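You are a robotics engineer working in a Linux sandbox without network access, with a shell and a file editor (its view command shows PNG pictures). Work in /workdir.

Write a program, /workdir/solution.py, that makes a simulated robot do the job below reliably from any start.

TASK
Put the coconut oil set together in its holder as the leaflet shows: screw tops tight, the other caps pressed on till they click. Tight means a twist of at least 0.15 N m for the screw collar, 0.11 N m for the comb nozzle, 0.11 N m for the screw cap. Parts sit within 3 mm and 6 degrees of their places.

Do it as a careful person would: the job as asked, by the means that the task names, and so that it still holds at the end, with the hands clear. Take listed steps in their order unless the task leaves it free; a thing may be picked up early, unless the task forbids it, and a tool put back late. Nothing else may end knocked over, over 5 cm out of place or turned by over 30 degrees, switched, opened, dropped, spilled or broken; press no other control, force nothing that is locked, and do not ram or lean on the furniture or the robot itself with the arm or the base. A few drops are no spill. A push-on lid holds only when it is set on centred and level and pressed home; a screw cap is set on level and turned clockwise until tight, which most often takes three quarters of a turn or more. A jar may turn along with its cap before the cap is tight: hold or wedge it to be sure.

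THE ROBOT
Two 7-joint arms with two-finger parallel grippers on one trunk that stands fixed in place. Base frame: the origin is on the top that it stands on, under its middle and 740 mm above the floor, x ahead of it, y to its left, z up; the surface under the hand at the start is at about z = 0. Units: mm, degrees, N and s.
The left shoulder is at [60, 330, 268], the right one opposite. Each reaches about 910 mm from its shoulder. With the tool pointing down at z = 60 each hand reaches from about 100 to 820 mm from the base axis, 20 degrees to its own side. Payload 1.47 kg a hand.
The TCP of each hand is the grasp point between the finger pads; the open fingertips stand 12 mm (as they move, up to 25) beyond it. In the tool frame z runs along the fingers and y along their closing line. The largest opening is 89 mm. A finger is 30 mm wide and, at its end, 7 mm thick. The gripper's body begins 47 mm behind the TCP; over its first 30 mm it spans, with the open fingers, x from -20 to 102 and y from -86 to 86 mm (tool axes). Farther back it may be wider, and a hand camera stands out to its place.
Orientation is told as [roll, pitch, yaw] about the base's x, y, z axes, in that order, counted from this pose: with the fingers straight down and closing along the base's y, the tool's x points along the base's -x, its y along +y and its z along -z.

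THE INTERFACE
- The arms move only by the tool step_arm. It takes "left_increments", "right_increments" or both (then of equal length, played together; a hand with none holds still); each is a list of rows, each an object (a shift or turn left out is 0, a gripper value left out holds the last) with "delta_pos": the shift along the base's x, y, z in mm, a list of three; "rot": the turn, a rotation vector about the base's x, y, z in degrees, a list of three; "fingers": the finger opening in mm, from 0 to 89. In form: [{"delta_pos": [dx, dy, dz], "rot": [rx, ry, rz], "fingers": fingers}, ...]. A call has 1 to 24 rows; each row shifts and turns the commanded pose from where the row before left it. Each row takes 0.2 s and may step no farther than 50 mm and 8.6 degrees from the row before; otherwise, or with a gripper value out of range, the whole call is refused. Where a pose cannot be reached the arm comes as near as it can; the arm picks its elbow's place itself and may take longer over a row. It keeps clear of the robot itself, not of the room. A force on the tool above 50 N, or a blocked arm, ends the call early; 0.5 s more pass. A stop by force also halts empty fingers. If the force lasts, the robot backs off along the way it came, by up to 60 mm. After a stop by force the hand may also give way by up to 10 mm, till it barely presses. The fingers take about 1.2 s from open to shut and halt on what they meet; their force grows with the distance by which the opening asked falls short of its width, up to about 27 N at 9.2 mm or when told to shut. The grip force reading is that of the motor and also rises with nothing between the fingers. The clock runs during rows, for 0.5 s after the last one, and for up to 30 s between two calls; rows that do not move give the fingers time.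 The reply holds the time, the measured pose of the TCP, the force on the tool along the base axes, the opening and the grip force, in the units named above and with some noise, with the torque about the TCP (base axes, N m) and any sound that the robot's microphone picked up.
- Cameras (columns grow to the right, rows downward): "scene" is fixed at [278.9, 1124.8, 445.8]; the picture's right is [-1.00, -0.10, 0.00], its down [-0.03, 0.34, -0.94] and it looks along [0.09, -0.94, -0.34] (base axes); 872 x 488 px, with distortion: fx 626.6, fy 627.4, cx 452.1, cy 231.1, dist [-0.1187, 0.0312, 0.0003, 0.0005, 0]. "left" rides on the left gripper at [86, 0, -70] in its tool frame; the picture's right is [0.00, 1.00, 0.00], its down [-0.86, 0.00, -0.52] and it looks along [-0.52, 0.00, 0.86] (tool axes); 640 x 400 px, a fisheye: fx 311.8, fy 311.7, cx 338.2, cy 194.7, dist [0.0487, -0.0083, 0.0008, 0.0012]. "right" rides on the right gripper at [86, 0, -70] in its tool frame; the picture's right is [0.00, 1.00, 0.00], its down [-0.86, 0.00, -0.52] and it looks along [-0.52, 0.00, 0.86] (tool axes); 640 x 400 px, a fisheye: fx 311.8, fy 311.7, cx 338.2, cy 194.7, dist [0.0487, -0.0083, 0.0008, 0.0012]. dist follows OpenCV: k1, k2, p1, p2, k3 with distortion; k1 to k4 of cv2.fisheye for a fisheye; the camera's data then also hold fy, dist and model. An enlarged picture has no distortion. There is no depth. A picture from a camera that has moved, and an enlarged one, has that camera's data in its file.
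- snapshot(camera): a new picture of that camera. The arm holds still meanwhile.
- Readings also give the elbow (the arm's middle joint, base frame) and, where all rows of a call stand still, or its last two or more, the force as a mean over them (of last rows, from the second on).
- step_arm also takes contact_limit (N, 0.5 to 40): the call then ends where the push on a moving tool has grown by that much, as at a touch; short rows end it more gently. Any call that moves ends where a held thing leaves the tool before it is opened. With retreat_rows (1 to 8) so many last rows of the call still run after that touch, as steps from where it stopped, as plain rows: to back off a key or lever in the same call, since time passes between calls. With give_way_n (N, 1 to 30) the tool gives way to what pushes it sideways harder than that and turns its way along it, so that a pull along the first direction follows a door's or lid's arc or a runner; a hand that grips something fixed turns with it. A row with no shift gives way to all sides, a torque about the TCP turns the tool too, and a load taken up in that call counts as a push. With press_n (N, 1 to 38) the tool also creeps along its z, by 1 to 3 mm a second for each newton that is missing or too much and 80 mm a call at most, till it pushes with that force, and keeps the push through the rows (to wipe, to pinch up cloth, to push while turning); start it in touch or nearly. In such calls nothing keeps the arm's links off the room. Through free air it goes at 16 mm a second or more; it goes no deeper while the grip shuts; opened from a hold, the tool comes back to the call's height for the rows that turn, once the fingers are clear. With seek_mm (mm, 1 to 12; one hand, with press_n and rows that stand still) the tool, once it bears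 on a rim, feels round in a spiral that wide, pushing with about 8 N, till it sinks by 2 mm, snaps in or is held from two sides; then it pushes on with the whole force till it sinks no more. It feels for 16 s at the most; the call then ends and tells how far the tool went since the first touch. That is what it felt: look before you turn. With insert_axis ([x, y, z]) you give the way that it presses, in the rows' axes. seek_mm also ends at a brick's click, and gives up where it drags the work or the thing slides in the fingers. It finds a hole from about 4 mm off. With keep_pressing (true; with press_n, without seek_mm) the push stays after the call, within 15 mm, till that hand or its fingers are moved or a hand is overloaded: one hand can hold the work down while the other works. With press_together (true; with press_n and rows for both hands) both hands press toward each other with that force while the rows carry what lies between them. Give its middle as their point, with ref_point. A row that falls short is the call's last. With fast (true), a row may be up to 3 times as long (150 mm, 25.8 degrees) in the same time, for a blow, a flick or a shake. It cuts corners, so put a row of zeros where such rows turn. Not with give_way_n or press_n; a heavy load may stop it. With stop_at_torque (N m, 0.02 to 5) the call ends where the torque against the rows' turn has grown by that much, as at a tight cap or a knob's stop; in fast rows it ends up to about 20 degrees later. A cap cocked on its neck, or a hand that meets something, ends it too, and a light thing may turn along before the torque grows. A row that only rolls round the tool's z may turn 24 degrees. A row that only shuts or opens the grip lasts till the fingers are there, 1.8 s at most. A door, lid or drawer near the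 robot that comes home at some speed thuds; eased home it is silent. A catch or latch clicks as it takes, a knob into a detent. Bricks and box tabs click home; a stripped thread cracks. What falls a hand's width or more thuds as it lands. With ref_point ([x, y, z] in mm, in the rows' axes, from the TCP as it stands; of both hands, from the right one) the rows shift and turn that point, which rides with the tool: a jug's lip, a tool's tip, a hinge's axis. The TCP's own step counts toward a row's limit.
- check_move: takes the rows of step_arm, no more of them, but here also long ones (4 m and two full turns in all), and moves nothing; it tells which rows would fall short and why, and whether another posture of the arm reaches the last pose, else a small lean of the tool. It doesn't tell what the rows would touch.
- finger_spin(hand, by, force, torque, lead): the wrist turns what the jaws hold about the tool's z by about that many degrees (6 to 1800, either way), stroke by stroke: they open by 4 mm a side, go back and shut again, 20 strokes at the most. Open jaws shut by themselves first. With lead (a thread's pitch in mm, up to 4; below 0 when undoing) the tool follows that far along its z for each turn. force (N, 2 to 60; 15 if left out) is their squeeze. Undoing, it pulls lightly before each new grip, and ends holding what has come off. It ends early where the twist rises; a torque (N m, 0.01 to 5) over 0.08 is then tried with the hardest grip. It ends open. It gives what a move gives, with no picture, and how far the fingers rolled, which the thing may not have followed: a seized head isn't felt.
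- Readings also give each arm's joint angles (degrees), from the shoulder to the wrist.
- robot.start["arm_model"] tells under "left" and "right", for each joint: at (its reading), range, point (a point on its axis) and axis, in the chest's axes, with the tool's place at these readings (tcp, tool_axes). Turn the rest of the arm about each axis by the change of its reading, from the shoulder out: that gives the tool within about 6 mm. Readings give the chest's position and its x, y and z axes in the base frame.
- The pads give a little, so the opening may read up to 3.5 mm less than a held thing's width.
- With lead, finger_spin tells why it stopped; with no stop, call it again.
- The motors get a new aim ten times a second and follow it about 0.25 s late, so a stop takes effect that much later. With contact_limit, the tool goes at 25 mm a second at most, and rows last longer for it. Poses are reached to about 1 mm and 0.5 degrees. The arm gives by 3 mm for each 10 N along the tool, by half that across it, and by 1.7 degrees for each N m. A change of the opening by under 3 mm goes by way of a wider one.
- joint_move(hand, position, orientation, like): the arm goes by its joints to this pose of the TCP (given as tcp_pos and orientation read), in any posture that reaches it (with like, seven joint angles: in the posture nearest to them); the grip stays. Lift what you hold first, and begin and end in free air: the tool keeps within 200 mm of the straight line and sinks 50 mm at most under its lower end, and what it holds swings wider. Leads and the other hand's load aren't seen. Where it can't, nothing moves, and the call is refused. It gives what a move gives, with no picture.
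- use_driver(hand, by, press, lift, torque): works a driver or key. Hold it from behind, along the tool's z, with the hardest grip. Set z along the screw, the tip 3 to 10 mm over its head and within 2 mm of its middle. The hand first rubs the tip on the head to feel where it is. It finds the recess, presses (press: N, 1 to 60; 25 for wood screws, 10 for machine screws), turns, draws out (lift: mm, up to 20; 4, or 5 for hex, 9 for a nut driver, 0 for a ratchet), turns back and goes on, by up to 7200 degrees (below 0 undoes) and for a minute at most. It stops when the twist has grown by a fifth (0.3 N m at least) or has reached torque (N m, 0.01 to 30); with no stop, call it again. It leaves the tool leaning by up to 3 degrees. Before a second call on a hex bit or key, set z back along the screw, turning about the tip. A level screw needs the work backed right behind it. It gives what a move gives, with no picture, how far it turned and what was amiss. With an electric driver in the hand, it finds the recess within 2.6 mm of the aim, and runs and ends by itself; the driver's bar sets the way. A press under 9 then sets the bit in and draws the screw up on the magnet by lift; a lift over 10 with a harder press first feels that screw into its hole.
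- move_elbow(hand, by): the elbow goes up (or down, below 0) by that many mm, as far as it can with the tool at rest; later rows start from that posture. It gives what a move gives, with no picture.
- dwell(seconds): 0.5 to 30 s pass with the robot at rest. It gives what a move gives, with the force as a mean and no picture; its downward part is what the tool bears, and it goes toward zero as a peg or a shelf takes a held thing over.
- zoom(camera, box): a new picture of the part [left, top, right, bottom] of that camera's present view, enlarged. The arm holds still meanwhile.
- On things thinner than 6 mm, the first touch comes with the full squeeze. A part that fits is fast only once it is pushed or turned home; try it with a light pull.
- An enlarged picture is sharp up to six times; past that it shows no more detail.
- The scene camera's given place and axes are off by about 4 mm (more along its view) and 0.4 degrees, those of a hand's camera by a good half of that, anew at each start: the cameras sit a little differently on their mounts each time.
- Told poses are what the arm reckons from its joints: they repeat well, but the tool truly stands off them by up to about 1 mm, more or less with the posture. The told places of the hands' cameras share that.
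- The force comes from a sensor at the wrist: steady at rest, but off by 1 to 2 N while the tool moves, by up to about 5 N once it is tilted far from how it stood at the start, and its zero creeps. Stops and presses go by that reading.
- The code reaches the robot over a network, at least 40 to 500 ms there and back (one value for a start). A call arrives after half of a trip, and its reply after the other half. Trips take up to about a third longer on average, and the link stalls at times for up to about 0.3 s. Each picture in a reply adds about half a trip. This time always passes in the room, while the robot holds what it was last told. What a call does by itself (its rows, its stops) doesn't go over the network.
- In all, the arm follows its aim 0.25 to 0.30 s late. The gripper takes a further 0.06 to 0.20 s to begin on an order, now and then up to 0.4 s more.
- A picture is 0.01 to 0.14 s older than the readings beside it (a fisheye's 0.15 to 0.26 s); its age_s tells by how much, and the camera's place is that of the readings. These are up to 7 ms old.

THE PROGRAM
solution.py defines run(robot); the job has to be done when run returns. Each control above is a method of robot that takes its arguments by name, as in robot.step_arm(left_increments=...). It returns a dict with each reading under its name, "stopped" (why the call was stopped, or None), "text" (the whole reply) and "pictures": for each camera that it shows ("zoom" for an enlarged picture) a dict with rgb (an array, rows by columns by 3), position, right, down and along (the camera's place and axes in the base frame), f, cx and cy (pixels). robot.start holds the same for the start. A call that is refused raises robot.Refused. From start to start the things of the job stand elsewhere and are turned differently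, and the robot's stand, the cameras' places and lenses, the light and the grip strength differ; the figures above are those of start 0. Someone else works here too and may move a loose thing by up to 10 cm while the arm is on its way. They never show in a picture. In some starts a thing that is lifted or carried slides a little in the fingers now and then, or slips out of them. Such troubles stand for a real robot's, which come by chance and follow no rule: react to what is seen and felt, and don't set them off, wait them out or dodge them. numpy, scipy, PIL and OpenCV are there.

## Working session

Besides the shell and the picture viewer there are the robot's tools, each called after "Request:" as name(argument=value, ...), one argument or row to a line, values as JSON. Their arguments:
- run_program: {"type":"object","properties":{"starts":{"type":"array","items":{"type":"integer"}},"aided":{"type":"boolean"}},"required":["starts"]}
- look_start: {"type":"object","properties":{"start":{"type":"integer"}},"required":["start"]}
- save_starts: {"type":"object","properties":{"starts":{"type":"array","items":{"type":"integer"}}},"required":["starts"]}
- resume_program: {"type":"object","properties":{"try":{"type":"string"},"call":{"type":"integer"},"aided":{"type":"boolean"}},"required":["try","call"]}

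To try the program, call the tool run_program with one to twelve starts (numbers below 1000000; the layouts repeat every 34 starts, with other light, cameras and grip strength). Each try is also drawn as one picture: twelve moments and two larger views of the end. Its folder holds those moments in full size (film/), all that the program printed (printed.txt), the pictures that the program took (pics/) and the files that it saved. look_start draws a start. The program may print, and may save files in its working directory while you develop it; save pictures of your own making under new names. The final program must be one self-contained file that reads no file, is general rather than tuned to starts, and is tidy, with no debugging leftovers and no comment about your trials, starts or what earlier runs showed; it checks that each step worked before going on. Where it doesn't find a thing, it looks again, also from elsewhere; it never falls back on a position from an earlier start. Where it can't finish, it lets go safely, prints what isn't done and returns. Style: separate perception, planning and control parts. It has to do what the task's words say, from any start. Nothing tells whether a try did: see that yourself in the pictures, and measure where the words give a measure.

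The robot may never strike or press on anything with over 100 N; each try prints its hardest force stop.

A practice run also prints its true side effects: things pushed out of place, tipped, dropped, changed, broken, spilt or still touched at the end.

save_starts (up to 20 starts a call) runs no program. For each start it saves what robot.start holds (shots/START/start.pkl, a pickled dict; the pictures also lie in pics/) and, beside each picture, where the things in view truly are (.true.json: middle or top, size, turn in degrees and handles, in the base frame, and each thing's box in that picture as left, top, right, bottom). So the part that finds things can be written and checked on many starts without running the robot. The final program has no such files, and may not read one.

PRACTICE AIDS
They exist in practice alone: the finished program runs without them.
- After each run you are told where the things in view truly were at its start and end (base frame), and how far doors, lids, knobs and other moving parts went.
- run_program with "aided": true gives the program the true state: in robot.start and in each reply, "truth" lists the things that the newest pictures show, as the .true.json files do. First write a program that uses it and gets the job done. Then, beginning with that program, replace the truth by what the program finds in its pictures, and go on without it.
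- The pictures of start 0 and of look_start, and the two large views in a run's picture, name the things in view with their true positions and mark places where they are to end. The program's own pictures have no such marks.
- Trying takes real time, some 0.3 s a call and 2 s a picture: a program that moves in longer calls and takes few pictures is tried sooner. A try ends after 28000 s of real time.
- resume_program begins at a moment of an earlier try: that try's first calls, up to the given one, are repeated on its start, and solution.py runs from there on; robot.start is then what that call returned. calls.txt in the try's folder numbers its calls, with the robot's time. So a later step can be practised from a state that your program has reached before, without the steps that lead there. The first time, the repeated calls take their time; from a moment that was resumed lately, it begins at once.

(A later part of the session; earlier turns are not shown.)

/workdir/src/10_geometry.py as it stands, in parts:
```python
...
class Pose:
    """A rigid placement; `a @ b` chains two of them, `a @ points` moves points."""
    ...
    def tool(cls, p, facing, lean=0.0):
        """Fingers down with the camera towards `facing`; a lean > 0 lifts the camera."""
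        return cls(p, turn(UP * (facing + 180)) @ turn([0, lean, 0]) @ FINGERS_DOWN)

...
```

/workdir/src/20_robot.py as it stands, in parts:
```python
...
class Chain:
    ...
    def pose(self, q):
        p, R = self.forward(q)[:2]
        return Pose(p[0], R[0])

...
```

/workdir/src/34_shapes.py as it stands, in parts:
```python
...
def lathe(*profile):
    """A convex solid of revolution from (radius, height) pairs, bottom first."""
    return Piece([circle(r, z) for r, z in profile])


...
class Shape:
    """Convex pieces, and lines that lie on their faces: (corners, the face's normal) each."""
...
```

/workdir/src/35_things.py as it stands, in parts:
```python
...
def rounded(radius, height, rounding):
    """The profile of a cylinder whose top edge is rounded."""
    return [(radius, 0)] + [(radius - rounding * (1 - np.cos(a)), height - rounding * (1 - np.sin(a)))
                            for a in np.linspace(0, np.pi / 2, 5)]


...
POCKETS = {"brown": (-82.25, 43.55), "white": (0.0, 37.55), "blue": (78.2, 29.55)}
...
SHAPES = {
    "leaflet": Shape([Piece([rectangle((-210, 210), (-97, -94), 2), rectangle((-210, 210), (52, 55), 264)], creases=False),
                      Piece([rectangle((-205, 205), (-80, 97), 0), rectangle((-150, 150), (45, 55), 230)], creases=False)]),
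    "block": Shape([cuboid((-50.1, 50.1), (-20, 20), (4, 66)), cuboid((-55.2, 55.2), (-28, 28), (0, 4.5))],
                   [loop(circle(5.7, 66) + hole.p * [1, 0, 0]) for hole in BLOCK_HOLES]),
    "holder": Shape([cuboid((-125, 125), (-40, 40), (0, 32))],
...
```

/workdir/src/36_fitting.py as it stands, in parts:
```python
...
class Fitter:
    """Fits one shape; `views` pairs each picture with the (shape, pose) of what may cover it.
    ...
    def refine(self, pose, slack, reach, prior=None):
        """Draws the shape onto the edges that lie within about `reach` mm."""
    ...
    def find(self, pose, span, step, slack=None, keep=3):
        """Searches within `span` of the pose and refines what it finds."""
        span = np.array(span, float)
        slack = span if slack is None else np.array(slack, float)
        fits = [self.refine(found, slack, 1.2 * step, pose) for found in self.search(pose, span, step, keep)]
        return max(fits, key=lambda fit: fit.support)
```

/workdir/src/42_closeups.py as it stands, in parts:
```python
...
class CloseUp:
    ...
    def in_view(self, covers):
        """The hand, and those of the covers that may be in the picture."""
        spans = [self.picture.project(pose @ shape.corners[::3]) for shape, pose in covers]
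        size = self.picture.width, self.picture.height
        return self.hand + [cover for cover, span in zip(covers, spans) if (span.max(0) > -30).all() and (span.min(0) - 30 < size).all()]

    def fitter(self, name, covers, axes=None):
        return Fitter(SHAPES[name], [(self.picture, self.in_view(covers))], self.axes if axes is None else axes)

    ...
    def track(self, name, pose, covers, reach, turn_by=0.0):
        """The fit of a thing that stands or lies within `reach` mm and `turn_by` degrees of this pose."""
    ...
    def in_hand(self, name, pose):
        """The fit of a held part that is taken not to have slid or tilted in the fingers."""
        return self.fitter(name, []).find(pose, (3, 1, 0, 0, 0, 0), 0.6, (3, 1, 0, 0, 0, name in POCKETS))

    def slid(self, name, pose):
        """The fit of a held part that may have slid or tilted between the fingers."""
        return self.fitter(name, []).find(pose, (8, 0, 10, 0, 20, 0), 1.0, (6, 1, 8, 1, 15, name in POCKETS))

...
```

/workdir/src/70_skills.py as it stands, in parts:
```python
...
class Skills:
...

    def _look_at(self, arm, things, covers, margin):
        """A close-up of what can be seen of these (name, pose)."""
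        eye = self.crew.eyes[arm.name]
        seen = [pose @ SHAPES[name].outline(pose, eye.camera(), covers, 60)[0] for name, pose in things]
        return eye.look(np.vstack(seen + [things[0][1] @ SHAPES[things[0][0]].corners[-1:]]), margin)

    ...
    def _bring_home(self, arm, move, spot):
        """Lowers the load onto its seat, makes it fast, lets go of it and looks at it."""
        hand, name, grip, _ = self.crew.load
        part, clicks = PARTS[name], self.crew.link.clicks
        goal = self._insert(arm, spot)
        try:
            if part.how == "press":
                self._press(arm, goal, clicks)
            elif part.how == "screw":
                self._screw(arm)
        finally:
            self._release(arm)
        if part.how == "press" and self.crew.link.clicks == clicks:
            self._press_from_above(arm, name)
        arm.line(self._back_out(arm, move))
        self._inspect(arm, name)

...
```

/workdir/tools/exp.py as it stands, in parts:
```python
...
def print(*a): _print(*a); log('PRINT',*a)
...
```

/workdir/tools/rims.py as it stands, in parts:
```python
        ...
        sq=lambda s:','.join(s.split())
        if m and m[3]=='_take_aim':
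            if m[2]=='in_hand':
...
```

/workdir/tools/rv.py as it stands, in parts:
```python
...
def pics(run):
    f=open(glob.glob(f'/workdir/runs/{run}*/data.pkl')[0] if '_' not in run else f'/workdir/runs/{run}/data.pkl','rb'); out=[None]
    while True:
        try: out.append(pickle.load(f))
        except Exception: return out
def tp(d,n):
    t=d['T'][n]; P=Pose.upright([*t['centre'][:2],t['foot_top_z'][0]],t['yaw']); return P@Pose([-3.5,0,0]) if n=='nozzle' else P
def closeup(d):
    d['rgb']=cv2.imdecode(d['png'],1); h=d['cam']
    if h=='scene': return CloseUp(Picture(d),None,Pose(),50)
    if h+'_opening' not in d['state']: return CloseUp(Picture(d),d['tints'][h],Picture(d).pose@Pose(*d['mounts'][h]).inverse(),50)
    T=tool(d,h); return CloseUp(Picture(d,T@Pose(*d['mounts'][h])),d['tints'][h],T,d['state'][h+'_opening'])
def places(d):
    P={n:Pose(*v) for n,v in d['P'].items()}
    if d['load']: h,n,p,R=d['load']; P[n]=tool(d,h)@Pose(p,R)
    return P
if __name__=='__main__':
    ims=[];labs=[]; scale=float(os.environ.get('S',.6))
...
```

```bash
cd /workdir && cat > tools/inh.py <<'E'
from rv import *
def aims(runs):
    for run in runs:
        for k,d in enumerate(pics(run)):
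            if d and '_take_aim' in d['tag'] and d['load']:
                if run[:3]<'027':
                    h=d['cam']; p,R=d['mounts'][h]; d['mounts'][h]=(p+[0,0,.7],R)
                yield run,k,d
def runs(*pre): return [os.path.basename(os.path.dirname(f)) for a in pre for f in sorted(glob.glob(f'/workdir/runs/{a}*/data.pkl'))]
if __name__=='__main__':
  out=[]
  for run,k,d in aims(runs(*sys.argv[1:])):
    v=closeup(d); P=places(d); n=d['load'][1]; T=tp(d,n); ax=v.axes
    a=v.in_hand(n,P[n]); b=v.fitter(n,[]).find(P[n],(4,0,4,0,0,0),.6,(4,1,4,0,0,n in POCKETS)); c=v.slid(n,P[n])
    f=lambda r:f"{r.support:.2f} d{((r.pose.p-P[n].p)@ax).round(1)} e{((r.pose.p-T.p)@ax).round(1)}"
    out.append(f"{n:6} {run[1:3]}/{run[9:]:2} {k:2} {f(a)} | {f(b)} | {c.support:.2f} t{c.pose.tilt:.1f}")
  print(*sorted(out),sep='\n')
E
python3 tools/inh.py 027 024_start5 024_start6| sed -E 's/ +/ /g; s/\[ /[/g; s/ \]/]/g' | grep -v "collar 27/11"
```

```text
blue 24/5 44 0.70 d[0.3 -0. 0.] e[0.5 0.2 -0.4] | 0.73 d[0.6 -0.1 0.4] e[0.8 0.2 -0.] | 0.75 t0.3
blue 24/6 50 0.72 d[-0.5 -0. 0.] e[-0.4 -0.7 -0.2] | 0.73 d[-0.3 -0. 0.2] e[-0.2 -0.7 -0.] | 0.73 t0.5
blue 27/11 42 0.66 d[-0.4 0.1 0.] e[-0.8 -0.3 0.5] | 0.75 d[0. -0. 0.4] e[-0.4 -0.4 0.9] | 0.78 t0.3
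blue 27/13 35 0.47 d[0.2 0.1 0.] e[0.7 0.6 -0.] | 0.70 d[-0.8 0.1 -1.1] e[-0.3 0.6 -1.1] | 0.72 t0.2
blue 27/15 39 0.71 d[0.5 -0. 0.] e[-0.4 -0.3 0.2] | 0.77 d[0.2 -0. -0.2] e[-0.7 -0.3 0.] | 0.77 t0.2
blue 27/18 39 0.68 d[-0.3 -0.1 0.] e[-0.4 0.1 -0.7] | 0.76 d[0.2 -0. 0.5] e[0.1 0.2 -0.2] | 0.76 t0.1
blue 27/22 33 0.69 d[-0.3 0.1 -0.] e[-0.7 0. 0.3] | 0.70 d[-0.1 0.1 0.1] e[-0.6 0. 0.5] | 0.72 t0.6
blue 27/9 31 0.74 d[-0.1 -0. 0.] e[-0.4 -0.3 -0.2] | 0.75 d[-0.1 -0. -0.] e[-0.4 -0.3 -0.2] | 0.76 t0.5
brown 24/5 31 0.30 d[2.2 0.3 0.] e[2.1 -0. 3.3] | 0.71 d[0.2 0. -3.5] e[0. -0.3 -0.2] | 0.80 t0.4
brown 24/5 33 0.70 d[0.7 0.1 0.] e[-0.2 -0.2 -0.7] | 0.69 d[0.8 0.1 0.1] e[-0.1 -0.2 -0.6] | 0.77 t0.5
brown 24/6 39 0.69 d[-0. 0. 0.] e[-0.5 0.5 -0.5] | 0.69 d[0.1 0. 0.1] e[-0.3 0.5 -0.4] | 0.73 t0.3
brown 27/11 36 0.56 d[-0.1 0.1 0.] e[-0.9 0.4 -0.6] | 0.73 d[0.3 -0. 0.7] e[-0.4 0.2 0.1] | 0.77 t0.5
brown 27/13 28 0.73 d[-0.3 -0. 0.] e[-0.5 -0.4 -0.2] | 0.73 d[-0.2 -0. 0.1] e[-0.4 -0.4 -0.1] | 0.77 t0.4
brown 27/15 31 0.75 d[0.1 -0. 0.] e[-0.9 0.6 -0.6] | 0.77 d[-0. -0. -0.2] e[-1. 0.6 -0.8] | 0.78 t0.0
brown 27/18 32 0.74 d[0.4 0. 0.] e[-0.6 0.4 0.1] | 0.76 d[0.6 0.1 0.2] e[-0.3 0.4 0.3] | 0.78 t0.2
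brown 27/22 26 0.71 d[-0.5 0. 0.] e[-0. -0.2 0.1] | 0.71 d[-0.5 0. -0.] e[-0.1 -0.2 0.1] | 0.74 t0.3
brown 27/25 24 0.51 d[-0.2 0.2 0.] e[-0.9 0.6 -0.1] | 0.75 d[0.4 0. 0.7] e[-0.3 0.5 0.6] | 0.77 t0.4
brown 27/27 23 0.26 d[2.1 -0.7 0.] e[2. -1.1 4.2] | 0.70 d[-0.2 0. -4.] e[-0.3 -0.3 0.2] | 0.73 t0.4
brown 27/27 25 0.69 d[0.1 0. 0.] e[0.4 -0.1 -0.3] | 0.69 d[0.1 0. 0.] e[0.4 -0.1 -0.3] | 0.72 t0.4
brown 27/9 25 0.67 d[-0.1 -0.1 0.] e[0.2 -0.1 0.2] | 0.68 d[-0.2 -0.1 -0.1] e[0.1 -0.1 0.1] | 0.69 t0.2
button 24/5 72 0.69 d[0.3 -0.1 0.] e[0.5 0.1 -0.1] | 0.94 d[-0.9 -0.1 -1.1] e[-0.6 0.2 -1.2] | 0.96 t3.6
button 24/6 76 0.75 d[0. 0. 0.] e[-0.5 0.2 -0.3] | 0.92 d[-1.1 -0. -1.2] e[-1.6 0.1 -1.5] | 0.93 t2.4
button 27/13 63 0.43 d[-0.3 -0.3 0.] e[0.4 -0.1 0.9] | 0.89 d[-2.5 -0.1 -2.5] e[-1.9 0. -1.6] | 0.91 t3.3
button 27/15 102 0.67 d[-0.4 0. 0.] e[-0.3 0.6 -0.6] | 0.92 d[-1.6 0. -1.2] e[-1.6 0.6 -1.8] | 0.94 t3.0
button 27/18 62 0.60 d[-0.1 -0.1 0.] e[-0.6 -0.3 -0.3] | 0.84 d[-1.4 -0.1 -1.3] e[-1.9 -0.2 -1.6] | 0.91 t3.4
button 27/22 56 0.67 d[-0.2 -0. 0.] e[0.2 -0. 0.] | 0.94 d[-1.4 -0. -1.2] e[-1. -0. -1.2] | 0.95 t3.3
button 27/9 58 0.55 d[-0.4 -0. 0.] e[-0.8 -0.2 0.2] | 0.90 d[-1.6 -0. -1.5] e[-1.9 -0.2 -1.3] | 0.92 t2.8
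cap 24/5 58 0.59 d[0.2 -0. 0.] e[0. -0.4 0.4] | 0.66 d[0.6 -0. 0.6] e[0.4 -0.5 1.] | 0.67 t0.8
cap 24/6 61 0.60 d[-0.1 0.1 0.] e[-0.7 0.8 -0.4] | 0.66 d[0.4 -0. 0.5] e[-0.1 0.6 0.1] | 0.67 t0.7
cap 24/6 62 0.59 d[0.9 -0. 0.] e[-0.8 0.5 0.] | 0.68 d[1.6 -0.2 0.6] e[-0.1 0.3 0.6] | 0.69 t0.8
cap 24/6 63 0.57 d[0.9 -0. 0.] e[-0.4 0.5 0.3] | 0.68 d[1.6 -0.2 0.6] e[0.2 0.4 0.9] | 0.67 t0.6
cap 27/11 53 0.46 d[-0.1 0. 0.] e[-1. -0.5 0.1] | 0.69 d[0.9 0.1 0.9] e[-0. -0.5 1.1] | 0.70 t0.3
cap 27/11 54 0.46 d[0.1 -0. 0.] e[-0.5 -0.3 -0.4] | 0.70 d[1. 0. 1.] e[0.4 -0.3 0.6] | 0.70 t0.3
cap 27/13 50 0.71 d[-0.3 -0. 0.] e[0.6 -0.1 0.2] | 0.71 d[-0.4 -0. -0.] e[0.6 -0.1 0.2] | 0.71 t0.3
cap 27/13 51 0.69 d[-0.1 -0. 0.] e[0.7 -0. -0.2] | 0.69 d[0.1 -0. 0.1] e[0.8 -0.1 -0.1] | 0.71 t0.9
cap 27/15 89 0.72 d[-0.3 0. 0.] e[-0.7 0.8 0.1] | 0.74 d[-0. 0. 0.2] e[-0.5 0.8 0.3] | 0.75 t1.0
cap 27/18 48 0.62 d[-0.3 0.1 0.] e[0.1 0. -0.1] | 0.70 d[0.2 -0. 0.5] e[0.6 -0.1 0.4] | 0.70 t0.9
cap 27/18 49 0.62 d[-0.1 -0. 0.] e[-0.6 -0.1 -0.3] | 0.70 d[0.5 -0.1 0.5] e[-0.1 -0.2 0.2] | 0.71 t0.3
cap 27/18 50 0.63 d[0. 0. 0.] e[-0.4 0.4 -0.] | 0.70 d[0.5 -0.1 0.5] e[0.2 0.3 0.5] | 0.72 t0.4
cap 27/22 43 0.59 d[-0.3 -0.1 0.] e[-0. -0.1 0.6] | 0.62 d[0.1 -0.1 0.4] e[0.4 -0.1 1.] | 0.63 t0.5
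cap 27/9 40 0.73 d[-0.2 0. 0.] e[-0.4 0.1 0.4] | 0.77 d[0.1 0. 0.3] e[-0.1 0. 0.7] | 0.78 t1.0
collar 24/5 62 0.79 d[0.2 -0. 0.] e[-0.4 -0.1 -0.] | 0.79 d[0.1 0. -0.1] e[-0.4 -0.1 -0.1] | 0.79 t0.2
collar 24/6 66 0.70 d[0.7 -0.1 0.] e[0.2 0.2 -0.1] | 0.75 d[0. -0. -0.7] e[-0.5 0.2 -0.8] | 0.75 t0.2
collar 27/13 54 0.71 d[0.1 -0.1 0.] e[0.6 0.3 -0.2] | 0.74 d[-0.4 -0. -0.5] e[0.1 0.4 -0.7] | 0.74 t0.1
collar 27/15 93 0.75 d[-0.1 -0.1 0.] e[0.6 -0.5 -0.1] | 0.77 d[-0.6 -0.1 -0.4] e[0.2 -0.4 -0.5] | 0.77 t0.1
collar 27/18 53 0.80 d[-0.3 -0.1 0.] e[-0.2 -0. 0.3] | 0.81 d[-0.6 -0.1 -0.2] e[-0.4 -0. 0.1] | 0.81 t0.3
collar 27/22 47 0.76 d[-0.1 -0. 0.] e[-0.2 0.1 0.2] | 0.79 d[-0.6 -0. -0.5] e[-0.7 0.1 -0.3] | 0.79 t0.2
collar 27/9 49 0.68 d[-0.2 -0. 0.] e[0.6 0.2 -0.3] | 0.74 d[-0.8 -0. -0.7] e[0. 0.2 -1.] | 0.74 t0.1
hood 24/5 81 0.66 d[0.4 -0.1 0.] e[0.7 -0.3 -0.4] | 0.81 d[0.9 -0.1 0.7] e[1.2 -0.3 0.3] | 0.83 t1.9
hood 24/6 79 0.81 d[-0.2 0. 0.] e[-0.2 -0.3 0.] | 0.85 d[0.2 0. 0.3] e[0.1 -0.3 0.3] | 0.88 t1.3
hood 27/13 66 0.74 d[0.1 0. 0.] e[-0.3 -0.5 0.2] | 0.75 d[0.4 -0. 0.5] e[-0. -0.5 0.7] | 0.78 t1.9
hood 27/15 105 0.84 d[-0.2 0.1 0.] e[-0.6 1. 0.4] | 0.84 d[-0.3 0.1 -0.1] e[-0.6 1. 0.3] | 0.85 t0.9
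hood 27/18 65 0.49 d[-1.3 -0.1 0.] e[-1.5 -0. -2.1] | 0.88 d[0.1 -0.1 1.9] e[-0.2 0. -0.2] | 0.89 t0.1
hood 27/18 66 0.48 d[-0. -0. 0.] e[-1.7 -0.4 -2.] | 0.88 d[1.4 0. 2.] e[-0.3 -0.3 0.] | 0.89 t0.2
hood 27/18 67 0.49 d[0. 0. 0.] e[-1.2 -0.3 -1.4] | 0.87 d[1.4 0.1 1.9] e[0.1 -0.3 0.5] | 0.89 t0.5
hood 27/18 68 0.48 d[-0.1 -0. 0.] e[-1.4 -0.2 -1.7] | 0.88 d[1.3 0. 2.] e[-0. -0.1 0.3] | 0.88 t0.6
hood 27/22 60 0.87 d[-0.2 0.1 0.] e[-0.1 0.2 -0.] | 0.91 d[-0. 0. 0.2] e[0.1 0.2 0.2] | 0.91 t0.6
hood 27/9 61 0.79 d[-0. 0. 0.] e[-0.8 0.4 0.5] | 0.80 d[0.2 0.1 0.2] e[-0.6 0.4 0.7] | 0.82 t2.9
nozzle 24/5 66 0.67 d[0.1 0. 0.] e[0.1 -0.3 0.1] | 0.71 d[0.8 0. 0.8] e[0.7 -0.3 0.9] | 0.72 t0.7
nozzle 24/6 70 0.55 d[-0.9 0. 0.] e[-0.6 0.3 -0.5] | 0.55 d[-0.9 0. -0.1] e[-0.6 0.3 -0.6] | 0.56 t0.9
nozzle 27/13 57 0.48 d[0.2 0.1 0.] e[0. -0.5 -0.4] | 0.54 d[-0.4 0.1 -0.5] e[-0.6 -0.5 -0.9] | 0.58 t0.9
nozzle 27/15 96 0.72 d[-0.2 0.1 0.] e[0.3 0.7 0.2] | 0.74 d[-0.4 0.1 -0.1] e[0.1 0.7 0.1] | 0.74 t0.3
nozzle 27/18 56 0.57 d[-0.4 -0. 0.] e[0.8 -0.7 0.] | 0.59 d[-0.1 -0. 0.3] e[1.1 -0.7 0.3] | 0.62 t0.6
nozzle 27/22 50 0.52 d[-0.8 0.2 0.] e[-0.8 0.1 0.3] | 0.56 d[-0.4 0.2 0.5] e[-0.4 0.1 0.8] | 0.60 t0.3
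nozzle 27/9 52 0.59 d[-0.4 -0. 0.] e[-0. 0.3 0.4] | 0.59 d[-0.3 -0. 0.1] e[0.1 0.3 0.5] | 0.59 t0.3
pump 24/5 47 0.68 d[0.3 -0. 0.] e[-0.4 -0.3 0.1] | 0.72 d[1. -0. 0.9] e[0.3 -0.3 1.] | 0.76 t0.7
pump 24/6 53 0.68 d[0.5 -0. 0.] e[-0.4 -0.1 -0.5] | 0.68 d[0.5 -0. 0.1] e[-0.3 -0. -0.4] | 0.70 t0.6
pump 27/11 45 0.62 d[-0.6 0.1 0.] e[-0.7 0.4 -0.1] | 0.64 d[-0. 0.1 0.7] e[-0.2 0.5 0.6] | 0.76 t0.5
pump 27/13 38 0.54 d[-0.5 0.1 0.] e[0. -0. 0.3] | 0.54 d[-0.4 0.1 0.2] e[0.2 -0. 0.5] | 0.58 t0.3
pump 27/15 42 0.49 d[0.1 0. 0.] e[-1.1 1. -0.2] | 0.49 d[0.1 0. -0.] e[-1.1 1. -0.2] | 0.66 t0.6
pump 27/18 42 0.71 d[0.1 0. 0.] e[0.3 0.4 -0.1] | 0.72 d[0.2 0. 0.1] e[0.4 0.4 0.] | 0.74 t0.5
pump 27/22 36 0.61 d[-0.4 0. 0.] e[0.1 0. 0.2] | 0.61 d[-0.3 0. 0.1] e[0.2 0. 0.3] | 0.66 t0.5
pump 27/9 34 0.57 d[-0.2 -0. 0.] e[-0.3 -0.2 -0.3] | 0.57 d[-0.3 -0. -0.] e[-0.3 -0.2 -0.3] | 0.62 t0.2
roller 24/5 50 0.62 d[0. 0. 0.] e[-0.1 -0.3 0.1] | 0.63 d[-0.1 0. -0.1] e[-0.2 -0.3 -0.] | 0.64 t0.2
roller 24/6 57 0.68 d[0. -0. 0.] e[-0.5 -0.2 0.1] | 0.68 d[-0.1 -0. -0.2] e[-0.7 -0.2 -0.1] | 0.67 t0.3
roller 27/11 49 0.67 d[-0.3 0.1 0.] e[0.1 0.3 0.3] | 0.67 d[-0.2 0.1 0.1] e[0.2 0.3 0.4] | 0.66 t0.7
roller 27/13 41 0.58 d[-0. 0. 0.] e[0.2 -0.1 -0.4] | 0.57 d[-0.4 0. -0.4] e[-0.2 -0.1 -0.8] | 0.58 t0.1
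roller 27/15 45 0.61 d[-0.5 0. 0.] e[-0.5 -0.3 -0.1] | 0.61 d[-0.8 0. -0.2] e[-0.8 -0.3 -0.3] | 0.63 t0.3
roller 27/18 45 0.66 d[0.2 -0. 0.] e[-0.4 0.2 -0.2] | 0.67 d[-0.2 -0.1 -0.4] e[-0.7 0.2 -0.6] | 0.67 t0.4
roller 27/22 39 0.64 d[0. -0. 0.] e[-0.5 0.1 0.5] | 0.64 d[0. -0. -0.] e[-0.5 0.1 0.5] | 0.66 t0.1
roller 27/9 37 0.64 d[0. -0. 0.] e[-0. -0.2 0.7] | 0.65 d[-0.6 0. -0.6] e[-0.6 -0.2 0.1] | 0.65 t0.3
tip 24/5 69 0.84 d[0.1 -0.1 0.] e[-0.3 -0.2 -0.4] | 0.88 d[-0.9 0. -1.] e[-1.2 -0.1 -1.4] | 0.89 t4.6
tip 24/6 73 0.74 d[-0.2 -0. 0.] e[-0.1 -0.7 -0.2] | 0.89 d[-1.3 -0.1 -1.1] e[-1.1 -0.7 -1.3] | 0.90 t3.8
tip 27/13 60 0.52 d[-0.8 -0.4 0.] e[0.6 -0.3 0.4] | 0.81 d[-2.8 -0.2 -2.4] e[-1.4 -0.1 -2.] | 0.87 t6.3
tip 27/15 99 0.62 d[-0. 0. 0.] e[0.1 -0.3 -0.5] | 0.86 d[-1.4 0.1 -1.4] e[-1.3 -0.3 -1.9] | 0.91 t5.7
tip 27/18 59 0.78 d[-0.1 -0.1 0.] e[0.5 -0.4 0.3] | 0.91 d[-1.3 -0. -1.1] e[-0.7 -0.3 -0.8] | 0.91 t3.9
tip 27/22 53 0.83 d[-0.3 -0. 0.] e[-0.5 -0.4 -0.3] | 0.89 d[-1.1 -0. -0.9] e[-1.4 -0.4 -1.2] | 0.90 t5.4
tip 27/9 55 0.67 d[-0.2 -0. 0.] e[0.3 -0.3 0.4] | 0.87 d[-1.4 -0. -1.2] e[-0.9 -0.3 -0.8] | 0.87 t4.1
white 24/5 41 0.50 d[0.1 0.1 -0.] e[-0.7 0.3 -0.3] | 0.77 d[0.6 0. 0.7] e[-0.1 0.3 0.4] | 0.80 t0.2
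white 24/6 47 0.67 d[-0.3 0.1 0.] e[-1.9 0.1 -1.5] | 0.79 d[0.1 0.1 0.4] e[-1.6 0. -1.1] | 0.83 t0.2
white 27/11 39 0.54 d[-0.4 0.1 0.] e[-0.6 -0.1 -0.1] | 0.76 d[0.1 -0.1 0.6] e[-0.1 -0.3 0.5] | 0.79 t0.5
white 27/13 32 0.74 d[-0.2 -0. 0.] e[-0.8 -0.3 -0.5] | 0.78 d[-0. -0. 0.2] e[-0.6 -0.3 -0.3] | 0.79 t0.1
white 27/15 35 0.72 d[0.4 -0. 0.] e[-0. -0. 0.] | 0.79 d[0.1 -0. -0.2] e[-0.3 -0. -0.2] | 0.83 t0.1
white 27/18 36 0.60 d[-0.1 -0. 0.] e[-1.7 0.6 -0.4] | 0.75 d[0.3 -0. 0.5] e[-1.3 0.6 0.1] | 0.76 t0.2
white 27/22 30 0.75 d[-0.6 -0. 0.] e[0.2 -0.1 -0.1] | 0.81 d[-0.4 -0. 0.2] e[0.4 -0.1 0.1] | 0.84 t0.4
white 27/25 27 0.80 d[0.3 0. 0.] e[0.1 -0.1 0.2] | 0.82 d[0.1 0. -0.1] e[0. -0.1 0.1] | 0.82 t0.2
white 27/9 28 0.73 d[0.1 -0. 0.] e[-0.2 -0.4 0.] | 0.74 d[0.1 0. -0.1] e[-0.2 -0.4 -0.1] | 0.77 t0.2
```

```bash
cd /workdir && cat > tools/shp.py <<'E'
from inh import *
from scipy.optimize import minimize
def views(n):
    out=[]
    for run in runs('027','024_start5','024_start6','024_start0'):
        for k,d in enumerate(pics(run)):
            if not d or n not in d['T'] or 'P' not in d or d['cam']=='scene': continue
            inh='_take_aim' in d['tag'] and d['load'] and d['load'][1]==n
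            if not(inh or '_look_at' in d['tag']): continue
            if run[:3]<'027': h=d['cam']; p,R=d['mounts'][h]; d['mounts'][h]=(p+[0,0,.7],R)
            v=closeup(d); P=places(d)
            if n not in P: continue
            if not inh and np.linalg.norm((P[n].p-v.tool.p)[:2])>12: continue
            pose=P[n]
            if '_inspect' in d['tag']:
                if abs(pose.p[2]-SEATZ[n])>3: continue
                pose=Pose([*pose.p[:2],SEATZ[n]])
            elif not inh and pose.p[2]>3: continue
            cov=[] if inh else [(SHAPES[m],q) for m,q in P.items() if m!=n]
            f=v.track(n,pose,cov,3)
            if f.support>.45: out.append((v,v.in_view(cov),f.pose,'hand' if inh else 'seat' if '_inspect' in d['tag'] else 'pick'))
    return out
SEATZ=dict(tip=157,button=113.2,hood=100,cap=68.3)
X0=dict(tip=(6.35,6.35,16,1.4),button=(7.9,7.9,16,.95),hood=(13.15,13.15,34,1.05),cap=(11.5,11.5,29,1.3))
def shape(x):
    pr=rounded(x[1],x[2],max(x[3],.1)); pr[0]=(x[0],0); return Shape([lathe(*pr)])
for n in sys.argv[1:]:
    V=views(n)[:30]
    def sup(x): return np.array([Fitter(shape(x),[(v.picture,c)],v.axes).refine(p,(3,3,0,0,0,0),.7).support for v,c,p,k in V])
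    K=np.array([k for *_,k in V]); rep=lambda s:{k:round(s[K==k].mean(),2) for k in set(K)}
    x0=np.array(X0[n]); print(n,len(V),rep(sup(x0)),flush=True)
    r=minimize(lambda x:-sup(x).mean(),x0,method='Nelder-Mead',options=dict(initial_simplex=np.vstack([x0,x0+np.diag([-.2,-.2,-.4,.4])]),maxfev=70))
    print(n,r.x,rep(sup(r.x)),flush=True)
E
export OMP_NUM_THREADS=1 OPENBLAS_NUM_THREADS=1; (python3 tools/shp.py tip hood > /tmp/a.txt 2>&1 &  python3 tools/shp.py button cap > /tmp/b.txt 2>&1; wait); cat /tmp/a.txt /tmp/b.txt
```

```text
tip 23 {np.str_('hand'): np.float64(0.75), np.str_('seat'): np.float64(0.79), np.str_('pick'): np.float64(0.87)}
tip [ 6.52  6.48 15.7   1.87] {np.str_('hand'): np.float64(0.93), np.str_('seat'): np.float64(0.93), np.str_('pick'): np.float64(0.89)}
hood 28 {np.str_('hand'): np.float64(0.68), np.str_('seat'): np.float64(0.76), np.str_('pick'): np.float64(0.83)}
hood [13.25 13.18 34.14  1.15] {np.str_('hand'): np.float64(0.69), np.str_('seat'): np.float64(0.79), np.str_('pick'): np.float64(0.87)}
button 23 {np.str_('pick'): np.float64(0.85), np.str_('seat'): np.float64(0.84), np.str_('hand'): np.float64(0.62)}
button [ 8.03  8.01 15.56  1.25] {np.str_('pick'): np.float64(0.88), np.str_('seat'): np.float64(0.9), np.str_('hand'): np.float64(0.94)}
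cap 30 {np.str_('pick'): np.float64(0.63), np.str_('seat'): np.float64(0.68), np.str_('hand'): np.float64(0.61)}
cap [11.71 11.78 29.55  2.88] {np.str_('pick'): np.float64(0.75), np.str_('seat'): np.float64(0.71), np.str_('hand'): np.float64(0.69)}
```

```bash
cd /workdir && rm -f view/a.png; S=0.62 C=3 python3 tools/rv.py 027_start13 50:cap,blue,roller 51:blue!,roller! 027_start18 48:blue!,roller! 027_start11 53:blue! 57:brown,pump 027_start13 66:hood,collar
```

```text
(no output)
```

View /workdir/view/a.png

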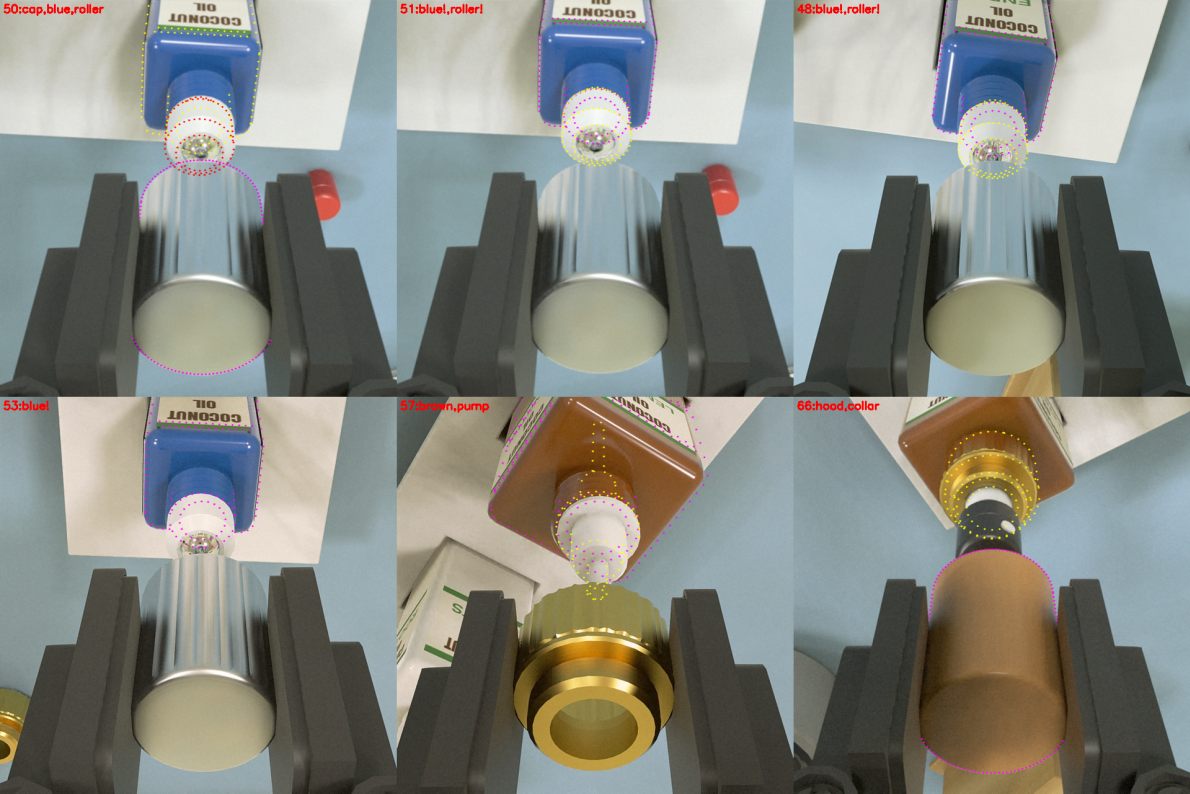

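```bash
cd /workdir && wc -l src/*
```

```text
    22 src/00_head.py
   163 src/10_geometry.py
   146 src/20_robot.py
    33 src/25_parts.py
   110 src/30_camera.py
    41 src/32_colours.py
   109 src/34_shapes.py
    84 src/35_things.py
    86 src/36_fitting.py
   167 src/40_survey.py
   110 src/42_closeups.py
   176 src/50_planning.py
    55 src/52_world.py
   330 src/54_plans.py
    43 src/56_views.py
   106 src/60_control.py
    33 src/62_eye.py
   103 src/64_crew.py
   128 src/66_scout.py
   256 src/70_skills.py
    93 src/80_job.py
  2394 total
```

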